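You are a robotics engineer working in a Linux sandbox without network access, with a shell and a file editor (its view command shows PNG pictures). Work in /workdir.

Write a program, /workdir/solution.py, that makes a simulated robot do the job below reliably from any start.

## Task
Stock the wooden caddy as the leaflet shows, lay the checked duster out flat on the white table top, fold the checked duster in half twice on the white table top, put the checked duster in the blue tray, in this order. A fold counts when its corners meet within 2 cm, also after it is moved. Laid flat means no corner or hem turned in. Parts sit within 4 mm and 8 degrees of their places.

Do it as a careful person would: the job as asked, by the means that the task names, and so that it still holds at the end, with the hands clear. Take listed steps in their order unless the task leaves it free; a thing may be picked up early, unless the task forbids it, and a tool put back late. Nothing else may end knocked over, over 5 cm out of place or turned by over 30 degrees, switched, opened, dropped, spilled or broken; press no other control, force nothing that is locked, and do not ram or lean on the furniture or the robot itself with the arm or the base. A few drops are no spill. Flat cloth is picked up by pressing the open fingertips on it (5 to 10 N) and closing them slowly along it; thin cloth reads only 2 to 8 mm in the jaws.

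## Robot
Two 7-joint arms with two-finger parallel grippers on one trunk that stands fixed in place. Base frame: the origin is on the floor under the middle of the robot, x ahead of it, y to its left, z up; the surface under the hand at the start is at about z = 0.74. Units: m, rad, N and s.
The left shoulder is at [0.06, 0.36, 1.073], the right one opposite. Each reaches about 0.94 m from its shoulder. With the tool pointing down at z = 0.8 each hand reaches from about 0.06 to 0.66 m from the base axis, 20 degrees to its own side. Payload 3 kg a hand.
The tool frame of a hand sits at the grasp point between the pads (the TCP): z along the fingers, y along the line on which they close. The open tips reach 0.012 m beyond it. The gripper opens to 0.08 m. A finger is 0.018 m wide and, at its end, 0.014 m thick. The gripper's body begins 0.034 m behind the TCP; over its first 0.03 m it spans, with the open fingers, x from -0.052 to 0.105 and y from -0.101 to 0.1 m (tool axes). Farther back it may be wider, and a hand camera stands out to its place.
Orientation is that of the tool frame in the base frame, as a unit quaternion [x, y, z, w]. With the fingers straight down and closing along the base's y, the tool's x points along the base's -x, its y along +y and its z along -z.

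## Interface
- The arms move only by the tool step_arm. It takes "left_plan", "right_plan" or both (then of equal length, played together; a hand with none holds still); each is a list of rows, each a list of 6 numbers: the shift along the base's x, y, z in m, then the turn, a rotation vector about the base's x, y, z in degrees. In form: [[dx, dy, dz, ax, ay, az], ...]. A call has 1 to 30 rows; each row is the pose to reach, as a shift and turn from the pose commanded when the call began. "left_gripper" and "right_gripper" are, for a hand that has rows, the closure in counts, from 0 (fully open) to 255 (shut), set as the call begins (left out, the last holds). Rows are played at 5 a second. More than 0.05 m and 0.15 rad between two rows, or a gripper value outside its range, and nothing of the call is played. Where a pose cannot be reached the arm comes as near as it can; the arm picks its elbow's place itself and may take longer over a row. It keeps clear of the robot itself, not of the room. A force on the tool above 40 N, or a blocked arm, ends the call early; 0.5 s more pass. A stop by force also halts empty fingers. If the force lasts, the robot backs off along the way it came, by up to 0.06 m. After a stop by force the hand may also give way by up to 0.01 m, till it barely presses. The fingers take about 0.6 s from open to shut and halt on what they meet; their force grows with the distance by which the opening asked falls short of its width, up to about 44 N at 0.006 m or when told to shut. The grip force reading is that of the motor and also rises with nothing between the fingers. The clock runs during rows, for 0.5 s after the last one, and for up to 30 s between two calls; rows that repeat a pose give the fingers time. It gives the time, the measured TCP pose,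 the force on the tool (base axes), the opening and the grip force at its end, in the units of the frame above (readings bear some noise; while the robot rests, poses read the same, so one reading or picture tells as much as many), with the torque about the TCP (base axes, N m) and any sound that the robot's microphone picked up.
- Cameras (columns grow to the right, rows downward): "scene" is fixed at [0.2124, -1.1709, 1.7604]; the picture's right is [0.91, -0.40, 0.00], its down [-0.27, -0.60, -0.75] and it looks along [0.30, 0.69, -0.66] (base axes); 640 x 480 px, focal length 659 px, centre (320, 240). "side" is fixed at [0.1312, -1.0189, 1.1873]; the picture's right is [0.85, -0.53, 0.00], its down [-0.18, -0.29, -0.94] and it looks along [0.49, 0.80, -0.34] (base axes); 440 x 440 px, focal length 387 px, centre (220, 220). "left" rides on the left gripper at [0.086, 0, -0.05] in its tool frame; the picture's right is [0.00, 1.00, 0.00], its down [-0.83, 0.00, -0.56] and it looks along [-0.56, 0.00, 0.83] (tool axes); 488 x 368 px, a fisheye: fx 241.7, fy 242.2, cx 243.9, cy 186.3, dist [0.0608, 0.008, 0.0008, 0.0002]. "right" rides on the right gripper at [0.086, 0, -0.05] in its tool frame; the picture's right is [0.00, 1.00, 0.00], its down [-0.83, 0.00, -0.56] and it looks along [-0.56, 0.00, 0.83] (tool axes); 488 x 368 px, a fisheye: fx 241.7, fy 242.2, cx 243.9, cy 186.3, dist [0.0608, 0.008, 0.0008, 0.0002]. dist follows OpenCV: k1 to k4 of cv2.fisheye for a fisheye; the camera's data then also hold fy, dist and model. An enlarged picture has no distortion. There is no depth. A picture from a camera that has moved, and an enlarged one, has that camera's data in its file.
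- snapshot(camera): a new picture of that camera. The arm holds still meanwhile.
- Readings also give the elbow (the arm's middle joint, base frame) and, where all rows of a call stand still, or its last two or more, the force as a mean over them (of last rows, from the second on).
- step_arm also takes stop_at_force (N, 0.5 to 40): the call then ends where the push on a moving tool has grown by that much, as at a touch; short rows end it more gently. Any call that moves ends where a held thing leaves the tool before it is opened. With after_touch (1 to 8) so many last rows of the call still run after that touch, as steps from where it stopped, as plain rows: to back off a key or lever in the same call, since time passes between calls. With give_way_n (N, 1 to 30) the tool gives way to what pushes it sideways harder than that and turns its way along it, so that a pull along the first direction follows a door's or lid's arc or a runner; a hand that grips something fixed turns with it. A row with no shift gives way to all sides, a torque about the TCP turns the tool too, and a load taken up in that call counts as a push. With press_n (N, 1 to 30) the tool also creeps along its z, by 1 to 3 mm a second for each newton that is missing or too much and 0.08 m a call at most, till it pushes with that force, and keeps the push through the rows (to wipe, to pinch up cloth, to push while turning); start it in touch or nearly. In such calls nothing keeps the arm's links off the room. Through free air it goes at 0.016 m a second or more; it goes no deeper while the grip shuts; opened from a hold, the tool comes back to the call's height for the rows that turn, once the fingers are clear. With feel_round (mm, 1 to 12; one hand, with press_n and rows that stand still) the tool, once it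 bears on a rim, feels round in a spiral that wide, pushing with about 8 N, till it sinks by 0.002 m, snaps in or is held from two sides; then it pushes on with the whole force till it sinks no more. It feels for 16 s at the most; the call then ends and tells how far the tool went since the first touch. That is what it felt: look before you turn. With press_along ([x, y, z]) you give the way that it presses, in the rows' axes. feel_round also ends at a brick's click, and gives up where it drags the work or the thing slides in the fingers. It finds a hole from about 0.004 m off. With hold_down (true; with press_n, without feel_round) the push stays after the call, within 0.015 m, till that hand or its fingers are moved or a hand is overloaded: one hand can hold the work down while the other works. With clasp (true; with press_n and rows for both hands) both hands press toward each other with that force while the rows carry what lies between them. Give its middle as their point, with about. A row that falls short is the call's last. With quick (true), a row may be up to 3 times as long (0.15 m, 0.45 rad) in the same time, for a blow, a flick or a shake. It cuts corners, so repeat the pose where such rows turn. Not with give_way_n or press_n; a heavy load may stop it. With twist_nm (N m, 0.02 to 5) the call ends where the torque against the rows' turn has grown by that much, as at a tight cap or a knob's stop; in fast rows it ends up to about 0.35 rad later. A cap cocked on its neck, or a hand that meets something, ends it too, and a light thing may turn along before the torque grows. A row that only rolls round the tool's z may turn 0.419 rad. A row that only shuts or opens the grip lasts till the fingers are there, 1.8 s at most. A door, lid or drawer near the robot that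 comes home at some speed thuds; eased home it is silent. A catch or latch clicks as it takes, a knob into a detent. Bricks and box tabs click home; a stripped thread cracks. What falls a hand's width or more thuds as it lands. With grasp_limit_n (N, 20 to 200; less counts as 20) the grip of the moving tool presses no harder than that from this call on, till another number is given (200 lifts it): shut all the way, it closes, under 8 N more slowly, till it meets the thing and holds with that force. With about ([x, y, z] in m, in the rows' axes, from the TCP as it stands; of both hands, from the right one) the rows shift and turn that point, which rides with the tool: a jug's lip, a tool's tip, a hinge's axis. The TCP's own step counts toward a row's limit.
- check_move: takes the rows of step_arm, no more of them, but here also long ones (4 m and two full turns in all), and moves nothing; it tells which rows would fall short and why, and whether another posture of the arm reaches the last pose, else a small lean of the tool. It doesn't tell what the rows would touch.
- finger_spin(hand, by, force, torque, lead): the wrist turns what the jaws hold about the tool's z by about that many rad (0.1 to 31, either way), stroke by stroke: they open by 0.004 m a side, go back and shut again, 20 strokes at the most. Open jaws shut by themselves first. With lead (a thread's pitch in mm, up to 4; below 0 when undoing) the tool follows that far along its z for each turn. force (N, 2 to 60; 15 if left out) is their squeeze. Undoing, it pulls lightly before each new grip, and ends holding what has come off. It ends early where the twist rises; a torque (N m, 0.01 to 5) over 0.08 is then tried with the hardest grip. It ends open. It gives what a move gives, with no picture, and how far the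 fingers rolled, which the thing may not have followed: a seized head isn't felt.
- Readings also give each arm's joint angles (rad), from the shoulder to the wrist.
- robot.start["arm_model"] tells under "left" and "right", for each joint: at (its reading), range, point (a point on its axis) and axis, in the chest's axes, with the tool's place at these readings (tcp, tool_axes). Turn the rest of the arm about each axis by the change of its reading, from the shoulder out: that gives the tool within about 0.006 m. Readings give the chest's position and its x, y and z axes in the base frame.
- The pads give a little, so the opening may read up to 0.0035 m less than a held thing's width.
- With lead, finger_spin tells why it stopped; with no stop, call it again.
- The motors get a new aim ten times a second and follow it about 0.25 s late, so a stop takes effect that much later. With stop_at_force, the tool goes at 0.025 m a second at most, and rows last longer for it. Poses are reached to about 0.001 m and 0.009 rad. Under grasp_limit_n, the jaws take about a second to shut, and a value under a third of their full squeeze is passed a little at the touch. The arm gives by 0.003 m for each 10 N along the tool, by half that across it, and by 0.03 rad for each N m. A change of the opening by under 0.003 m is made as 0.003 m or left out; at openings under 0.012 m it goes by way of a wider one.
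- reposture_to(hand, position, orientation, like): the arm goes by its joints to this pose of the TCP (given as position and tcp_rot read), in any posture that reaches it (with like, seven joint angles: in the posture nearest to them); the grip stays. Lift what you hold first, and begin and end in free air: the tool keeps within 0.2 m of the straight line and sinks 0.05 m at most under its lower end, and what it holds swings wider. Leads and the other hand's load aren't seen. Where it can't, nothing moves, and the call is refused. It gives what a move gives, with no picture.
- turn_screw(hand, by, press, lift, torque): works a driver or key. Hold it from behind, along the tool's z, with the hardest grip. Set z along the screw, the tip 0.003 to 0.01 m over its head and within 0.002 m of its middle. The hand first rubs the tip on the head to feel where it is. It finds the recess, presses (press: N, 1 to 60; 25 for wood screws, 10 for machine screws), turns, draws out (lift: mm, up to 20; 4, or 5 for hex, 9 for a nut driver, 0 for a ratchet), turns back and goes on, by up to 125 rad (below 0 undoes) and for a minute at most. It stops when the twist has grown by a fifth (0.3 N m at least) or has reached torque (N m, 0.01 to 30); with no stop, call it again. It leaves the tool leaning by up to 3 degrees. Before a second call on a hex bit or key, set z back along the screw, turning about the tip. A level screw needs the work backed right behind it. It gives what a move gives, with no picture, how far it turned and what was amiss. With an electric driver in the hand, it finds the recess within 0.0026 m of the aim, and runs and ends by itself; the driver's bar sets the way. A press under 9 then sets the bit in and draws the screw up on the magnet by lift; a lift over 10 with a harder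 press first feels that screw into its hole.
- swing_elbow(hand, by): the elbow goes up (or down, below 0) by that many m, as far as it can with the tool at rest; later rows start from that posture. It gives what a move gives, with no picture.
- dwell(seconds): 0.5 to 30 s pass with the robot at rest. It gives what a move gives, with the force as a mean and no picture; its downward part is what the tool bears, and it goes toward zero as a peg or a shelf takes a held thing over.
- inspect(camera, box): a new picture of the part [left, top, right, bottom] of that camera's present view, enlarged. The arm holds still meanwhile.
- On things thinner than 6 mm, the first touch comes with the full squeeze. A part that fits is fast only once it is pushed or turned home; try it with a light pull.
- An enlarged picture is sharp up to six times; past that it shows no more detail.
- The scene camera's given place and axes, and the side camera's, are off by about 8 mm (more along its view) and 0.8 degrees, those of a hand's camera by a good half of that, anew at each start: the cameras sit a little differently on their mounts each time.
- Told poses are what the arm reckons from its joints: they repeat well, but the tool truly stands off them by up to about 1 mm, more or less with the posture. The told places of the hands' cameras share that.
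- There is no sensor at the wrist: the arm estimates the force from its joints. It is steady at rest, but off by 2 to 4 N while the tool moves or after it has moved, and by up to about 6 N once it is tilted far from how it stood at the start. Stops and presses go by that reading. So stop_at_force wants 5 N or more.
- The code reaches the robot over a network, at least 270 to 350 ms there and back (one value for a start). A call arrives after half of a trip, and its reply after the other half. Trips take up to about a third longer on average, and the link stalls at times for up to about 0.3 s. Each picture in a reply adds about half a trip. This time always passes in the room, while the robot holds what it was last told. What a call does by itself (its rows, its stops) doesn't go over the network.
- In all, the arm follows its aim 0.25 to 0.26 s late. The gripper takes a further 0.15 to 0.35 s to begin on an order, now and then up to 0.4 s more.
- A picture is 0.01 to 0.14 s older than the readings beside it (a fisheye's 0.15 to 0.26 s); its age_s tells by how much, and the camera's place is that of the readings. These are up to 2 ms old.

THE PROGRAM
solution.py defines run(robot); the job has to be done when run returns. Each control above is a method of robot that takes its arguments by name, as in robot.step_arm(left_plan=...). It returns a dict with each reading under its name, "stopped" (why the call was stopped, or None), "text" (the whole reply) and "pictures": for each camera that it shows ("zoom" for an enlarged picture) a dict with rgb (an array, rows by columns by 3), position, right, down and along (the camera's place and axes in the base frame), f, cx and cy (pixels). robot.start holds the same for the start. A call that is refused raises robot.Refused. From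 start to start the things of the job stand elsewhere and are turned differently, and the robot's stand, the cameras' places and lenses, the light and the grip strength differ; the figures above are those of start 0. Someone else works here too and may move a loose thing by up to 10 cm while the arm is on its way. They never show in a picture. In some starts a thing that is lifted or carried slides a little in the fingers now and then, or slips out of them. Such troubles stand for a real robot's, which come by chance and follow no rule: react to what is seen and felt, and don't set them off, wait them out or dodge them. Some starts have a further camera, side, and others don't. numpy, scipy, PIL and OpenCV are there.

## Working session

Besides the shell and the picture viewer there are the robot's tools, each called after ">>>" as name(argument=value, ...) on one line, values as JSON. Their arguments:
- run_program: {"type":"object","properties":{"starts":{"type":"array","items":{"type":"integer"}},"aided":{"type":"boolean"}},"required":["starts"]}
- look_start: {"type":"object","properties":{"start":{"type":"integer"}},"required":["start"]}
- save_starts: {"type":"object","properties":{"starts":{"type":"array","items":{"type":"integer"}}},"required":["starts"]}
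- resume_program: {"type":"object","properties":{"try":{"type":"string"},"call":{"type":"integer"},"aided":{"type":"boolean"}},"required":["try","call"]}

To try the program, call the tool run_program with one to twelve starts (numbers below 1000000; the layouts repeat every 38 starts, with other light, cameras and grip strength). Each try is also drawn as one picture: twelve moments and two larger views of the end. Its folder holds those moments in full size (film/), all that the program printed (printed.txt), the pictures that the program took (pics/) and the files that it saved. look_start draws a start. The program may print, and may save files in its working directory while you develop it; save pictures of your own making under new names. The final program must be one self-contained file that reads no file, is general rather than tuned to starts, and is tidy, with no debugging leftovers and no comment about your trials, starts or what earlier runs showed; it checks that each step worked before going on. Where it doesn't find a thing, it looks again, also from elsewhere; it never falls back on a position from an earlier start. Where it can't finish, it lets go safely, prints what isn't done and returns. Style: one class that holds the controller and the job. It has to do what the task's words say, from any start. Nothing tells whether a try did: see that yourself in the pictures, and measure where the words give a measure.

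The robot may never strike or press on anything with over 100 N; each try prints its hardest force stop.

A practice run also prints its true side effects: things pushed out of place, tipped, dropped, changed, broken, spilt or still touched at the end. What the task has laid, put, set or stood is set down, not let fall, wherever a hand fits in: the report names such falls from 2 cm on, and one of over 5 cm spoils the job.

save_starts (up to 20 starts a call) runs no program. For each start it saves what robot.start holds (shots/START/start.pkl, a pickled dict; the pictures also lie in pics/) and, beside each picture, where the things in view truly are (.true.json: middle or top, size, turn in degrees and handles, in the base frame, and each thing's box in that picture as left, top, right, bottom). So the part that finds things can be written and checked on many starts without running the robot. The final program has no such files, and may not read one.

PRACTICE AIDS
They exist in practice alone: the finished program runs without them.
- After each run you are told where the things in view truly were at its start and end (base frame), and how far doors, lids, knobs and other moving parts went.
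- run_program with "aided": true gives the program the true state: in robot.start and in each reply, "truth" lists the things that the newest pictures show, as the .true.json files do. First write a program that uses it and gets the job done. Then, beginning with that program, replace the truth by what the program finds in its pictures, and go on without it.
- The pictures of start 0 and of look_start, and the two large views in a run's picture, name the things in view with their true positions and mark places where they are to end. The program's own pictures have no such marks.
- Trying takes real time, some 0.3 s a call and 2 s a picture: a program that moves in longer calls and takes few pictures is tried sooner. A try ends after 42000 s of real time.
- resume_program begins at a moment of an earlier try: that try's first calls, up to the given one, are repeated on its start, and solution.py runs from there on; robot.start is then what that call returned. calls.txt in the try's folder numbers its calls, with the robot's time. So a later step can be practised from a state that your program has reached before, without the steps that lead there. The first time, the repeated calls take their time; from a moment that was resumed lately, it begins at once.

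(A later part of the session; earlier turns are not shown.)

```bash
cd /workdir && sed -n 1,100p src/c_control.py; cat src/h_cloth.py
```

```text
class Job:
    """The controller of the two arms, and the job that it does.

    A step that cannot go on raises RuntimeError; its caller tries again or gives up.
    """

    def __init__(self, robot):
        self.robot = robot
        self.readings = dict(robot.start)
        self.arms = {hand: self.arm_model(hand) for hand in HANDS}
        self.aim = {hand: self.pose(hand) for hand in HANDS}
        self.mount = {hand: np.eye(4) for hand in HANDS}
        self.rest, self.gains, self.saved = {}, {}, {}
        self.table = self.tray = self.leaflet = self.caddy = self.duster = self.duster_view = None
        self.loose, self.seated, self.heap, self.blocked = [], [], [], []
        self.folded = False
        self.dice = np.random.default_rng(0)
        self.load = {hand: np.empty((0, 4)) for hand in HANDS}

    # ------------------------------------------------------------ readings and moves

    def pose(self, hand):
        """The measured pose of a hand."""
        return rigid(Rotation.from_quat(self.readings[hand + "_tcp_rot"]).as_matrix(),
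                     self.readings[hand + "_position"])

    def joints(self, hand):
        """The measured joint angles of an arm."""
        return np.array(self.readings[hand + "_joint angles"], float)

    def opening(self, hand):
        """The measured gap between a hand's pads."""
        return float(self.readings[hand + "_gripper_width"])

    def order(self, control, **arguments):
        """Call one of the robot's controls and keep its readings."""
        try:
            reply = getattr(self.robot, control)(**arguments)
        except self.robot.Refused as refusal:
            raise RuntimeError(f"{control} was refused: {refusal}") from refusal
        self.readings.update(reply)
        return reply

    def move(self, paths, step=0.04, settle=0, opening=None, exact=True, **options):
        """Take hands along straight lines through their waypoints, in step.

        Returns whether a touch ended the move. Without options that ask for
        touch, a stop raises RuntimeError, and so does a missed goal of an exact move.
        """
        rows = subdivide({hand: np.array([[self.aim[hand], *path, *path[-1:] * settle]])
                          for hand, path in paths.items()}, step, 0.14)
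        for first in range(1, next(iter(rows.values())).shape[1], 30):
            arguments = dict(options)
            for hand in paths:
                poses, start = rows[hand][0, first:first + 30], self.aim[hand]
                arguments[hand + "_plan"] = np.hstack([poses[:, :3, 3] - start[:3, 3],
                                                       np.degrees(turn_between(start, poses))]).tolist()
                if opening is not None:
                    arguments[hand + "_gripper"] = int(round(255 * (1 - opening / FULL_OPEN)))
            reply = self.order("step_arm", **arguments)
            short = "out of reach" in reply["text"]
            for hand in paths:
                strayed = reply["stopped"] or short or "press_n" in options
                self.aim[hand] = self.pose(hand) if strayed else rows[hand][0, first:first + 30][-1]
            if (short and exact) or (reply["stopped"] and not {"stop_at_force", "press_n"} & set(options)):
                raise RuntimeError(reply["stopped"] or "a pose was out of reach")
            if reply["stopped"]:
                return True
        return False

    def set_jaws(self, hands, opening, **options):
        """Open or shut the jaws of hands that stay where they are. Returns whether a touch cut that short."""
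        return self.move({hand: [self.aim[hand]] for hand in hands}, opening=opening, **options)

    def route(self, hand, postures, goal):
        """The room on, and the stations of, an arm's best way to the joint angles goal from the arms' postures."""
        start, other = postures[hand], postures[OTHER[hand]]
        if np.abs(goal - start).max() < 0.02:
            return 1.0, []
        ends = np.array([start, goal])
        routes = [[]]
        for rise in (0.07, 0.16):
            raised = np.array([shifted(pose, rise) for pose in self.flange(hand, ends)])
            above = self.solve(hand, ends, raised, 8)[0]
            routes += [[above[0]], [above[1]], [above[0], above[1]]]
        if hand in self.rest:
            routes += [[self.rest[hand]], [above[0], self.rest[hand], above[1]]]
        rooms = [self.route_room(hand, [start, *route, goal], other) for route in routes]
        chosen = next(route for route, room in zip(routes, rooms) if room >= min(0.025, max(rooms) - 0.002))
        return max(rooms) - min(0.002, self.route_room(hand, [start, start], other) - 0.002), [*chosen, goal]

    def stations(self, orders):
        """The way through free air by the first roomy one of orders, all lists of (hand, joint angles), or None."""
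        best, most = None, 0.0
        for order in orders:
            postures, stations, least = {hand: self.joints(hand) for hand in HANDS}, [], 1.0
            for hand, goal in order:
                room, route = self.route(hand, postures, goal)
                postures[hand], least = goal, min(least, room)
                stations += [(hand, posture) for posture in route]

    # ------------------------------------------------------------ handling cloth

    def free_room(self, points, overhang=0.0):
        """How far points lie from the things on the table and from its edge, which they may pass by overhang."""
        raster = level_grid(self.table, 0.85, 0.005, TABLE_Z)[..., :2]
        things = [block(self.tray, TRAY_HALF, TABLE_Z), *self.obstacles()]
        room = np.min([(TABLE_HALF + overhang - np.abs(to_local(self.table, raster))).min(-1),
                       *(side_gap(thing, raster) for thing in things)], 0)
        cells = np.moveaxis((points - raster[0, 0]) / 0.005, -1, 0)[::-1]
        return ndimage.map_coordinates(room, cells, order=1, cval=-1)

    def work_spot(self, left=0.0, clear=0.42):
        """The middle of the room for the duster: before the robot or to the left of that, but clear of the caddy."""
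        along = min(to_local(self.table, [0.55, left])[1], to_local(self.table, self.caddy)[1] - clear)
        return to_base(self.table, [-0.18, along])

    def reaching(self, hand, position, yaw, lean):
        """A tool pose that leans toward yaw by lean, tilted outward or inward as far as the arm needs."""
        shoulder = self.arms[hand]["points"][0]
        for tilt in np.arange(0.0, 0.9, 0.06) * np.sign(length(position[:2] - shoulder[:2]) - 0.45):
            pose = tool_pose(position, yaw, lean * heading(yaw) + tilt * unit(position[:2] - shoulder[:2]))
            hub, fingers = transform(pose, [0, 0, -0.207]) - shoulder, pose[:3, 2]
            if 0.23 < length(hub - 0.088 * unit(hub - fingers * (hub @ fingers))) < 0.695:
                break
        return pose

    def plan_pinches(self, tracks, opening, leaning=np.inf, pressed=(0,)):
        """Plan for hands to come down on the first place of their tracks, follow them and rise from the last.

        A track's rows are x, y, yaw and z; the jaws close across the yaw. A hand may lean in the first rows.
        In the pressed rows its fingertips are level, and its arm is stretched far enough to press gently.
        """
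        choices = {}
        for hand, track in tracks.items():
            if (length(track[list(pressed), :2] - self.arms[hand]["points"][0, :2]) < PRESS_REACH).any():
                return None
            choices[hand] = []
            for flip, lean in grid([0.0, np.pi], [0.0, 0.2, -0.2, 0.4, -0.4, 0.6]):
                path = [self.reaching(hand, row[[0, 1, 3]], row[2] + flip, lean * (k < leaning)) for k, row in enumerate(track)]
                path = [shifted(pose, 0.035 * abs(pose[2, 1])) for pose in path]
                for k in pressed:
                    path[k] = tool_pose(track[k, [0, 1, 3]], track[k, 2] + flip, lean * heading(track[k, 2] + flip))
                choices[hand].append((2 * abs(lean) + 20 * abs(path[0][2, 1]),
                                      [shifted(path[0], HOVER), *path, shifted(path[-1], HOVER)]))
        return self.plan(choices, opening, 0.005)

    def follow(self, plan, first, last, step, **options):
        """Take the hands through a stretch of their planned paths."""
        return self.move({hand: way["path"][first:last] for hand, way in plan.items()}, step, **options)

    def nudge(self, shifts, step=0.01, **options):
        """Shift hands, each by its own level vector and, if a third number is given, upward."""
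        return self.move({hand: [shifted(self.aim[hand], sum(shift[2:]), shift)] for hand, shift in shifts.items()},
                         step, **options)

    def bear_down(self, hands, press, opening=None, shifts=None):
        """Press the fingertips on the cloth, and work the jaws along it or slide them by shifts. The push stays."""
        push = {"press_n": press, "press_along": [0, 0, -1]}
        self.nudge(dict.fromkeys(hands, (0, 0)), settle=4, **push)
        if shifts is not None:
            self.nudge(shifts, **push)
        elif self.set_jaws(hands, opening, grasp_limit_n=200, **push):
            self.set_jaws(hands, opening)
        self.note_action()

    def ease_off(self, hands, press):
        """Take the push off the fingertips."""
        self.nudge(dict.fromkeys(hands, (0, 0, 0.005 + GIVE * press)), 0.02, settle=2)
        self.aim.update({hand: self.pose(hand) for hand in hands})

    def come_down(self, plan, opening):
        """Bring the open fingers down to the first place of a plan."""
        self.take_up(plan)
        self.move({hand: [way["path"][0], *(shifted(way["path"][1], up) for up in (0.014, 0.005, 0.0))]
                   for hand, way in plan.items()}, 0.025, opening=opening)

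    def pinch(self, plan, opening, press):
        """Pinch up cloth where a plan comes down."""
        self.come_down(plan, opening)
        self.bear_down(plan, press, 0.0)
        self.ease_off(plan, press)
        self.check_hold(plan)

    def check_hold(self, hands):
        """Make sure that hands have cloth in their jaws."""
        if min(map(self.opening, hands)) < THINNEST:
            raise RuntimeError("it is not in the fingers")

    def unpinch(self, hands, opening, press):
        """Spread a pinch out again on what lies under it, and rise."""
        self.bear_down(hands, press, opening)
        self.ease_off(hands, press)
        self.withdraw(hands)

    def withdraw(self, hands):
        """Raise hands off the cloth, and a little apart if they are two."""
        middle = np.mean([self.aim[hand][:2, 3] for hand in hands], 0)
        self.move({hand: [shifted(self.aim[hand], 0.7 * HOVER),
                          shifted(self.aim[hand], HOVER, 0.025 * unit(self.aim[hand][:2, 3] - middle))] for hand in hands}, 0.025, exact=False)

    def let_go(self, hands, opening):
        """Open the jaws and rise."""
        self.set_jaws(hands, opening)
        self.move({hand: [shifted(self.aim[hand], HOVER)] for hand in hands}, 0.025, exact=False)

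    def put_down(self):
        """After a mishap, bring what the hands still hold well over the table, lower it and let go."""
        hands = [hand for hand in HANDS if self.opening(hand) < 0.02 or self.aim[hand][2, 3] < CARRY_Z]
        if any(THINNEST < self.opening(hand) < 0.02 for hand in hands):
            spots = np.array([self.aim[hand][:3, 3] for hand in hands])
            inward = max(0.2 - TABLE_HALF[0] - to_local(self.table, spots)[:, 0].max(), 0) * heading(self.table[2])
            low = PINCH_Z + 0.03 if self.free_room(spots[:, :2] + inward, 0.2).min() > 0.1 else CARRY_Z
            sink = max(spots[:, 2].min() - low, -0.01)
            with suppress(RuntimeError):
                self.move({hand: [shifted(self.aim[hand], 0.01), *(shifted(self.aim[hand], up, inward) for up in (0.01, -sink))]
                           for hand in hands}, 0.025)
        for hand in hands:
            with suppress(RuntimeError):
                self.let_go([hand], TIP_SPAN)

    def lay_track(self, hold, end, hang, kind, heights):
        """Rows of x, y, yaw and z along which cloth is lifted at hold and drawn out flat to end.

        Either its tail is set on the table, or all of it is lowered before the table and drawn "in" over the edge.
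        heights tell how far it rises straight up, how high it is drawn along and how high that ends.
        """
        rise, low, last = heights
        if kind == "in":
            edge = to_local(self.table, end)[0] + TABLE_HALF[0]
            slope = [(edge + 0.05, hang + 0.015), (edge + 0.05, low + 0.02), (edge, low), (0.05, low)]
        else:
            slope = [(hang + DRAG, hang + 0.015), (0.6 * hang + 0.7 * DRAG, 0.7 * hang), (0.13, 0.11), (0.06, 0.05)]
        aloft = hold + (to_base(end, [-slope[0][0], 0.0, end[2]]) - hold) * [[0.0] * 3, [0.25, 0.25, 0.6], [0.6, 0.6, 1.0]]
        return np.array([*([*place, PINCH_Z + up + 0.015] for place, up in zip(aloft, (rise, (rise + 2 * hang) / 3, hang))),
                         *([*to_base(end, [-back, 0.0, end[2]]), PINCH_Z + up] for back, up in (*slope, (0.005, low), (0.0, last)))])

    def lay_ends(self, grip, hang, width, kind, goal):
        """The places to which a grip may draw cloth, and how ill each suits for room, reach and its goal.

        It is drawn "in" over the table's edge, "out" till its leading hem has passed the edge, or just "on" the table.
        """
        depth, spares, yaws = {"in": (hang + EDGE_GAP, np.arange(-0.03, 0.14, 0.01), [0]),
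                               "out": (-0.015, np.zeros(1), [180]),
                               "on": (0.04, np.arange(0.0, 0.5, 0.02), range(-180, 180, 10))}[kind]
        ends = self.on_table(depth + spares - TABLE_HALF[0], np.arange(-0.6, 0.6, 0.02), np.radians(yaws))
        cloth = grid(np.linspace(-hang - DRAG - 0.1 * (kind == "out"), 0.03, 8), np.linspace(-0.5, 0.5, 7) * width)
        room = self.free_room(to_base(ends[:, None], cloth), kind != "on").reshape(-1, 8, 7)
        costs = 2 * np.exp(-room[:, 1:].min((1, 2)) / 0.025) + 3 * length(to_base(ends, [-0.45 * hang, 0.0]) - goal)
        spares = to_local(self.table, ends)[:, 0] + TABLE_HALF[0] - depth
        costs += np.exp(-room.min((1, 2)) / 0.03) * (kind != "in") + np.maximum(5 * spares, -15 * spares) * (kind != "on")
        for (hand, pinch), (back, least, most) in itertools.product(grip.items(), (
                (0.0, 0.25, 0.815), (hang - INSET, PRESS_REACH + 0.03, 0.9), (hang + DRAG, 0.25, 0.9))):
            arm = to_base(ends, pinch[:2] - [back, 0]) - self.arms[hand]["points"][0, :2]
            costs += 30 * ((length(arm) - 0.7).clip(0) ** 2 + (least - length(arm)).clip(0) + (length(arm) > most))
            if len(grip) == 2:
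                askew = wrap(ends[:, 2] + bearing(pinch[:2]) - bearing(arm))
                costs += 100 * (0.12 + 0.2 * back - SIDE[hand] * 2 * length(pinch[:2]) * askew).clip(0) ** 2
        return ends, costs

    def plan_lay(self, grips, hang, width, opening, heights, goal=None):
        """Plan to lift cloth and draw it out flat where there is most room. Gives the cost, the plan and its end.

        grips are the (hold, grip, kinds) to choose from: the hold (x, y, yaw, z) faces the way the cloth is to be
        drawn, the grip gives each hand's pinch (x, y, yaw) in its frame, and kinds tells what each kind of lay costs.
        """
        options = []
        for hold, grip, kinds in grips:
            start = self.plan_pinches(tracks_of(grip, hold[None]), opening)
            for kind in kinds if start else ():
                ends, costs = self.lay_ends(grip, hang, width, kind, self.work_spot() if goal is None else goal)
                facing = bearing(grip["left"][:2]) - np.pi / 2 if len(grip) == 2 else -hold[2]
                turns = wrap(ends[:, 2] + facing) - wrap(hold[2] + facing)
                costs += kinds[kind] + 0.15 * np.abs(turns) + self.cost_of(start)
                for _ in range(6 if kind == "on" else 3):
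                    best = costs.argmin()
                    end = np.r_[ends[best, :2], hold[2] + turns[best]]
                    tracks = tracks_of(grip, np.vstack([hold, self.lay_track(hold[:3], end, hang, kind, heights)]))
                    options += [(costs[best], end, tracks, np.inf, kind), (costs[best] + 2, end, tracks, 3, kind)]
                    costs[length(ends[:, :2] - ends[best, :2]) + 0.15 * np.abs(turns - turns[best]) < 0.055] = np.inf
        for cost, end, tracks, leaning, kind in sorted(options, key=lambda option: option[0])[:20]:
            plan = cost < 25 and self.plan_pinches(tracks, opening, leaning)
            if plan:
                print("  lay", round(cost, 2), *tracks, end, kind, leaning, round(self.cost_of(plan), 1))
                return cost, plan, end
        raise RuntimeError("the hands cannot lay it out")
```

```bash
cd /workdir && cat src/g_look.py src/i_flat.py src/j_fold.py src/k_run.py
```

```text
    # ------------------------------------------------------------ seeing the duster

    def duster_outline(self, views):
        """The duster's outline (anticlockwise, a point every 2 mm) in views, and whether the last shows it whole."""
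        raster = level_grid(self.table, 0.8, 0.002, TABLE_Z + 0.002)
        layers = []
        for view in views:
            caddy = covered(view, [hull_of_block(block(self.caddy, BOARD_HALF, POST_Z))])
            layer = sample(view, raster, np.where(caddy | self.on_leaflet(view), np.float32("nan"), redness(view["image"])))
            layer[unit(view["frame"][:3, 3] - raster)[..., 2] < 0.55] = np.nan
            layers.append(layer - np.nanpercentile(layer[within(self.table, TABLE_HALF, raster) & (layer > -0.1)], 35))
        red = np.fmin.reduce(layers)
        checks = cv2.morphologyEx(np.uint8(red > 0.09), cv2.MORPH_OPEN, disc(1))
        border = largest_patch(checks, 12)
        if len(border[0]) < 130:
            return None, False
        return evenly(raster[border][:, :2], 0.002), not ndimage.maximum_filter(np.isnan(layers[-1]), 11)[border].any()

    @staticmethod
    def sharpen(view, outline):
        """An outline drawn anew from an enlarged view, in which even the cream checks are warmer than the table."""
        raster = level_grid(outline.mean(0), 0.36, 0.0015, TABLE_Z + 0.002)
        red, green, blue = np.moveaxis(np.log(sample(view, raster, cv2.GaussianBlur(view["image"], (0, 0), 1.2)) + 8), -1, 0)
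        inside = cv2.fillPoly(np.zeros(red.shape, np.uint8), [np.int32((outline - raster[0, 0, :2]) / 0.0015)], 1)
        near, tones = cv2.dilate(inside, disc(13)) > 0, np.nan_to_num(np.dstack([red - blue, -green]))
        tones -= np.median(tones[~near & (red > 4.4)], 0)
        bare = np.float32(~near & (np.abs(tones) < [0.08, 0.4]).all(-1))[..., None].repeat(2, -1)
        tones -= cv2.GaussianBlur(tones * bare, (0, 0), 12) / (cv2.GaussianBlur(bare, (0, 0), 12) + 1e-3)
        warmth, shade = np.moveaxis(tones, -1, 0)
        warm = warmth > np.maximum(0.3 * cv2.dilate(warmth, disc(3)), np.maximum(0.35 * shade, 0.035))
        cloth = cv2.morphologyEx(np.uint8(np.where(np.isnan(red), inside, near & warm)), cv2.MORPH_OPEN, disc(1))
        return evenly(raster[largest_patch(cloth, 8)][:, :2], 0.002)

    def see_duster(self):
        """The duster's outline, seen from above where it last lay or, failing that, sought over the whole table."""
        views, outline = [], None
        for turn, beyond in ((0.0, 0.04), (0.0, 0.07), (-0.8, 0.04), (0.8, 0.0), (-1.4, 0.07)):
            yaw = self.table[2] + turn
            view = self.look_at(self.duster + beyond * heading(yaw), 0.47, slant=0.15 + 2 * beyond, yaw=yaw)
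            views += [] if view is None else [view]
            outline, whole = self.duster_outline(views) if views else (None, False)
            if outline is None:
                outline, whole = self.duster_outline(self.survey(0.05 * turn))[0], False
            if outline is not None:
                self.duster = (outline.min(0) + outline.max(0)) / 2
            if whole:
                views = [self.enlarge(view, at_height(self.duster, TABLE_Z), length(outline - self.duster).max() + 0.02)]
                outline = self.sharpen(views[0], outline)
                break
        if outline is None:
            raise RuntimeError("the duster was not found")
        self.note_duster(views, outline)
        self.duster_view = views[-1]
        return outline

    # ------------------------------------------------------------ laying the duster flat

    def trail(self, tips, span):
        """Lift the duster by one tip, so that it untwists, and trail it out on the table."""
        grips = [(np.array([*to_base(tip[:3], [-0.04, 0.0, tip[2]]), PINCH_Z + 0.01]), {hand: np.zeros(3)}, {"on": 0.7 * rank})
                 for rank, tip in enumerate(tips[:3]) for hand in HANDS]
        _, plan, end = self.plan_lay(grips, LONGEST_HANG, 0.14, span, (LONGEST_HANG, 0.05, 0.02))
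        print("  act tr")
        self.pinch(plan, span, 8)
        self.follow(plan, 2, 6, 0.03, settle=6)
        self.follow(plan, 6, -1, 0.025)
        self.duster = to_base(end, [-0.2, 0.0])
        self.let_go(plan, TIP_SPAN)

    def plan_spread(self, hold, span):
        """Plan to lay the duster out from a hold. A whole hem is let go beyond the edge, where it cannot turn in."""
        grips = []
        for way, back in itertools.product((1, -1), (False, True)):
            place, grip = self.ridge_grip(*hold.spots[::way])
            if back:
                place[2], grip = wrap(place[2] + np.pi), {hand: -pinch for hand, pinch in grip.items()}
            grips.append((place, grip, {"out": 0.0, "in": 5.0, "on": 7.0} if hold.opened else {"in": 0.0, "on": 2.0}))
        width = max(length(hold.spots[0] - hold.spots[1]) + 2 * INSET, 2 * DUSTER_HALF[1])
        return self.plan_lay(grips, hold.hang, width, span, (0.08, 0.04, 0.012))

    def pull_taut(self, plan, station, end):
        """Draw the hands apart till the cloth between them is taut, and widen the rest of their plan to match."""
        across = unit(self.aim["left"][:2, 3] - self.aim["right"][:2, 3])
        shifts = {}
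        for hand in HANDS:
            arm = self.aim[hand][:2, 3] - self.arms[hand]["points"][0, :2]
            shifts[hand] = 0.06 * SIDE[hand] * across
            shifts[hand] *= length(arm + shifts[hand]) < max(0.72, length(arm) + 0.005)
        if self.nudge(shifts, 0.005, stop_at_force=5):
            self.nudge({hand: -0.006 * SIDE[hand] * across for hand in HANDS})
        self.check_hold(HANDS)
        print("  taut %.3f" % length(self.aim["left"][:2, 3] - self.aim["right"][:2, 3]))
        balls, choices = self.gripper_balls(TIP_SPAN), []
        for aside in np.arange(-0.08, 0.09, 0.02):
            paths = {hand: [shifted(pose, 0.0, (self.aim[hand] - way["path"][station])[:2, 3] + aside * leftward(heading(end[2])))
                            for pose in way["path"]] for hand, way in plan.items()}
            centres = np.array([transform(pose, balls[:, :3]) for path in paths.values() for pose in path[station:]])
            choices.append((min((gap(self.obstacles(), centres) - balls[:, 3]).min(), 0.01) - 0.01 * abs(aside), paths))
        for hand, path in max(choices, key=lambda choice: choice[0])[1].items():
            plan[hand]["path"] = path

    def spread(self, hold, plan, end, span):
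        """Lift the duster with both hands as planned, pull it taut between them and draw it out on the table."""
        print("  act %s%.1f" % ("W" if hold.opened else "H", hold.merit), end)
        self.pinch(plan, span, 8)
        self.follow(plan, 2, 6, 0.03, settle=2)
        self.pull_taut(plan, 5, end)
        self.note_hang()
        self.follow(plan, 6, -3, 0.02)
        self.follow(plan, -3, -1, 0.01)
        self.duster = to_base(end, [-hold.hang / 2, 0.0])
        self.let_go(plan, TIP_SPAN)

    def plan_slide(self, outline):
        """If the duster hangs open over the table's edge, a plan to press on its far corners and slide it in."""
        depths, widths = (to_local(self.table, outline) + [TABLE_HALF[0], 0.0]).T
        for back in (0.06, 0.035, 0.1, 0.14) if depths.min() < 0.006 and depths.max() > 0.13 else ():
            across = widths[np.abs(depths.max() - back - depths) < 0.02]
            if np.ptp(across) > 0.29:
                tracks, full = [], 2 * DUSTER_HALF[int(np.ptp(across) > 0.34)]
                for side in (1, -1):
                    along = (across.min() + across.max()) / 2 + side * max(np.ptp(across) / 2 - 0.045, 0.125)
                    shift = np.clip(full + EDGE_GAP - depths[np.abs(widths - along) < 0.02].max(), 0.02, 0.1)
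                    rows = np.array([[0.0, 0.0, 0.0], [shift, 0.004 * side, 0.0]]) + [depths.max() - back - TABLE_HALF[0], along, self.table[2]]
                    tracks.append(np.c_[to_base(self.table, rows), [PINCH_Z + 0.008] * 2])
                plan = self.plan_pinches(dict(zip(HANDS, tracks)), SLIDE_SPAN, pressed=(0, 1))
                if plan and self.free_room(outline + shift * heading(self.table[2]), 1).min() > 0.005:
                    return plan
        return None

    def slide(self, plan):
        """Press the fingertips on the duster and slide it as planned."""
        print("  act sl")
        self.come_down(plan, SLIDE_SPAN)
        self.bear_down(plan, 8, shifts={hand: (way["path"][2] - way["path"][1])[:2, 3] for hand, way in plan.items()})
        self.ease_off(plan, 8)
        self.withdraw(plan)

    def open_up(self, outline, marks, held, misses, chance):
        """Lift the duster and lay it down more open. What hung free the last time is better than the spots held.

        chance tells how much of the choice is left to the dice. After misses the jaws open wider, a little aside.
        """
        def doubt(spots):
            return sum(length(spots - spot).min() < 0.07 for spot in held) ** 2 + chance * self.dice.random()

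        best, most, span = None, 0.3, RETRY_SPANS[misses % len(RETRY_SPANS)]
        aside = self.dice.uniform(-0.006, 0.006, (2, 2)) * min(misses, 2)
        holds = [hold._replace(merit=hold.merit - 0.16 * (doubt(hold.spots) - chance / 2), spots=hold.spots + aside)
                 for hold in holds_of(self.duster_view, outline, marks, self.table) if not self.folded]
        print("  holds", *["%.2f%s" % (hold.merit, "W" * int(hold.opened)) for hold in holds])
        for hold in sorted(holds, key=lambda hold: -hold.merit):
            if hold.merit > most + 0.1:
                with suppress(RuntimeError):
                    cost, *how = self.plan_spread(hold, span)
                    if hold.merit - 0.08 * cost > most:
                        best, most = (hold, *how), hold.merit - 0.08 * cost
        if best is not None:
            self.spread(*best, span)
        else:
            tips = sorted(tips_of(outline), key=lambda tip: tip[3] + doubt(tip[:2]) - 10 * length(tip[:2] - self.duster))
            self.trail(tips, FULL_OPEN if self.folded else span)
        self.folded = False

    def lay_flat(self):
        """Open the duster up till it lies flat. Gives its corners."""
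        held, misses = [], 0
        for attempt in range(self.rounds):
            outline = self.see_duster()
            marks, inward = hem_marks(self.duster_view, outline), misses < 2 and self.plan_slide(outline)
            if not inward and lies_flat(outline, marks, 0.0005 * max(attempt - 8, 0)):
                print("  flat True")
                return corners_of(outline, DUSTER_HALF)
            try:
                if inward:
                    self.slide(inward)
                else:
                    self.open_up(outline, marks, held, misses, 2 * misses + 0.2 * attempt)
                held, misses = [pose[:2, 3] for pose in self.aim.values() if pose[2, 3] < CARRY_Z + HOVER and not inward], 0
            except RuntimeError as trouble:
                print(f"Trouble in laying the duster out: {trouble}")
                self.put_down()
                misses += 1
        raise RuntimeError("it would not lie flat")

    # ------------------------------------------------------------ folding

    @staticmethod
    def ridge_grip(left, right):
        """The hold and the grip of two hands that pinch up one ridge at two spots."""
        ahead = unit(leftward(right - left))
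        return (np.array([*(left + right) / 2, bearing(ahead), PINCH_Z + 0.007]),
                {hand: np.array([0.0, SIDE[hand] * length(left - right) / 2, np.pi / 2]) for hand in HANDS})

    def plan_fold(self, corners, half, opening, insets, goal):
        """Plan to lift a sheet by the line that halves its first side, insets inside its near and its far edge."""
        near, far = sorted(corners.reshape(2, 2, 2).mean(1), key=heading(self.table[2]).dot)
        spots = [stripe_border(self.duster_view, edge + inset * way, way)
                 for edge, inset, way in zip((near, far), insets, unit([far - near, near - far]))]
        grips = [(*self.ridge_grip(*spots[::way]), {"in": 0.0}) for way in (1, -1)]
        return self.plan_lay(grips, 2 * half[1], 2 * half[0], opening, (2 * half[1], 0.012, 0.012), goal)[1:]

    def fold(self, corners, half, opening, insets, goal=None):
        """Lift a sheet by its middle line, and draw it up over the table's edge, folded.

        half gives the half sides that it is to have then. A pinch that has crumpled it or
        has not taken its very middle is made anew. Gives its corners, as they are seen.
        """
        for attempt in range(14):
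            plan, end = self.plan_fold(corners, half, opening, insets, goal)
            self.span = opening
            self.note_fold("start", plan)
            self.pinch(plan, opening, self.press)
            self.note_fold("pinch", plan)
            if self.holds_middle(plan, 2 * half[1] - opening / 2, attempt):
                break
            self.unpinch(plan, opening, self.press)
            corners = corners_of(self.see_duster(), half[::-1] * [2, 1])
        else:
            raise RuntimeError("the jaws would not take its middle")
        self.folded = True
        self.follow(plan, 2, 6, 0.02, settle=4)
        self.note_fold("hang", plan)
        self.check_hold(plan)
        self.follow(plan, 6, -1, 0.015)
        self.note_fold("lay", plan)
        self.duster = to_base(end, [-half[1], 0.0])
        self.set_jaws(plan, 0.024)
        for shift in ((0, 0, 0.006), 0.05 * heading(end[2])):
            self.nudge(dict.fromkeys(plan, shift), exact=False)
        self.withdraw(plan)
        self.note_fold("end", plan)
        return self.see_folded(half)

    def see_folded(self, half):
        """The corners of the folded duster. Its size must be what layers that meet give it."""
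        corners = corners_of(self.see_duster(), half)
        excess = length(corners - np.roll(corners, -1, 0)) - np.tile(2 * half, 2)
        print("  excess", excess * 1000)
        if np.abs(excess - 0.003).max() > 0.013:
            raise RuntimeError("its corners do not meet")
        return corners

    # ------------------------------------------------------------ the tray

    def plan_drag(self, goal):
        """Plan to take the tray by one of its walls and draw it to a place."""
        start, self.tray = self.tray, None
        rows = np.array([[*place, TABLE_Z + TRAY_HEIGHT - 0.008]
                         for place in (start, (*goal[:2], start[2] + wrap(2 * (goal[2] - start[2])) / 2))])
        plans = [self.plan_pinches(tracks_of({hand: np.array([*heading(way) * (TRAY_HALF - 0.002), way + np.pi / 2])},
                                             rows), 0.04, pressed=())
                 for hand in HANDS for way in np.arange(0, 4, 1 + within(start, TRAY_HALF, self.duster)) * np.pi / 2]
        self.tray = start
        return self.cheapest(plans)

    def see_tray(self):
        """Find the tray anew, from close by or, failing that, over the whole table."""
        view = self.look_at(self.tray, 0.36, slant=0.15)
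        if not (view is not None and self.find_tray([view]) or self.find_tray(self.survey())):
            raise RuntimeError("the tray was not found")

    def drag_tray(self, goal):
        """Draw the tray over the table to a place, and see that it stands there."""
        for _ in range(4):
            if length(self.tray[:2] - goal[:2]) < 0.015 and abs(wrap(2 * (self.tray[2] - goal[2]))) < 0.2:
                return
            plan = self.plan_drag(goal)
            self.take_up(plan)
            self.move({hand: [way["path"][0], shifted(way["path"][1], 0.03)] for hand, way in plan.items()}, opening=0.04)
            if not self.follow(plan, 1, 2, 0.005, stop_at_force=8):
                self.set_jaws(plan, 0.0, grasp_limit_n=200)
                self.follow(plan, 2, 3, 0.02)
                self.tray = goal
            self.let_go(plan, 0.04)
            self.see_tray()
        raise RuntimeError("the tray would not go to its place")

    def plan_stow(self, corners, tray):
        """Plan to pinch the folded duster behind its last fold and draw it in over the near rim of a tray."""
        right, left = max((corners[:2], corners[2:]), key=lambda side: side.sum(0) @ heading(self.table[2]))
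        yaw = bearing(leftward(right - left))
        edge = to_base([*left, yaw], [0.0, to_local([*left, yaw], corners.mean(0))[1], yaw])
        hold, grip = self.ridge_grip(*to_base(edge, [[-0.05, way * (DUSTER_HALF[0] / 2 - 0.022)] for way in (1, -1)]))
        yaw += wrap(2 * (tray[2] - yaw)) / 2
        wall = to_base([*tray[:2], yaw], [-TRAY_HALF[0], 0.0, yaw])
        rows = [[*to_base(place, [ahead, 0.0, place[2]]), PINCH_Z + up] for place, ahead, up in (
            (hold, 0.0, 0.007), (hold, -0.018, 0.05), (hold, -0.03, 0.116), (wall, -0.04, 0.116), (wall, -0.04, 0.071),
            (wall, 0.0, 0.066), (wall, 0.04, 0.04), (wall, 0.09, 0.03), (wall, 0.19, 0.028), (wall, 0.172, 0.011))]
        now, self.tray = self.tray, tray
        plan = self.plan_pinches(tracks_of(grip, np.array(rows)), FULL_OPEN, pressed=(0, -1))
        self.tray = now
        return plan

    def stow(self, corners, home):
        """Put the folded duster in the tray: at its home if both hands get there, else beside the duster."""
        along = to_local(self.table, corners)[:, 1].min() - TRAY_HALF[1]
        for place in [home, *self.on_table([-0.19, -0.15, -0.23], along - np.array([0.025, 0.05]), [0.0, -0.2, 0.2, -0.4])]:
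            if side_gap(block(place, TRAY_HALF, 0), along_sides(corners)).min() > 0.02 and self.plan_stow(corners, place):
                break
        else:
            raise RuntimeError("the hands cannot reach into the tray")
        self.drag_tray(place)
        plan = self.cheapest([self.plan_stow(self.see_folded(DUSTER_HALF / 2), self.tray)])
        self.pinch(plan, FULL_OPEN, 12)
        self.follow(plan, 2, 6, 0.02, settle=2)
        self.check_hold(plan)
        self.follow(plan, 6, -2, 0.015)
        self.follow(plan, -2, -1, 0.008)
        self.duster = self.tray[:2]
        self.unpinch(plan, FULL_OPEN, 12)
        if not within(self.tray, TRAY_HALF + 0.005, self.see_folded(DUSTER_HALF / 2)).all():
            raise RuntimeError("it does not lie in the tray")

    # ------------------------------------------------------------ the job

    def stock_caddy(self):
        """Seat all the parts, in the leaflet's order."""
        self.get_bearings()
        for step in STOCK:
            try:
                self.stock_part(step)
            except RuntimeError as trouble:
                raise RuntimeError(f"the {step.colour} {step.shape.name}: {trouble}") from trouble

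    def put_duster_away(self, home):
        """Lay the duster flat, fold it twice and stow it. After a mishap it is laid flat anew."""
        for _ in range(6):
            corners = self.lay_flat()
            print("STAGE flat")
            try:
                corners = self.fold(corners, DUSTER_HALF[::-1] / [1, 2], FOLD_SPAN, (0.02, 0.02))
                corners = self.fold(corners, DUSTER_HALF / 2, FULL_OPEN, (0.015, 0.034), self.work_spot(0.12, 0.15))
                self.stow(corners, home)
                print("STAGE stowed", spread(TC(self)) if self.truth else 0)
                return
            except RuntimeError as trouble:
                print(f"Trouble with the duster: {trouble}")
                self.put_down()
        raise RuntimeError("it would not stay folded")

    def tidy_duster(self):
        """Draw the tray aside to make room, put the duster away in it and draw it back."""
        self.duster, self.heap = self.duster if self.heap else self.work_spot(), []
        self.see_tray()
        home = self.home = self.tray
        self.drag_tray(self.on_table([-0.15], [-0.54], [0.0])[0])
        try:
            self.put_duster_away(home)
        finally:
            self.drag_tray(home)
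        self.see_folded(DUSTER_HALF / 2)
        print("STAGE home", spread(TC(self)) if self.truth else 0)
```

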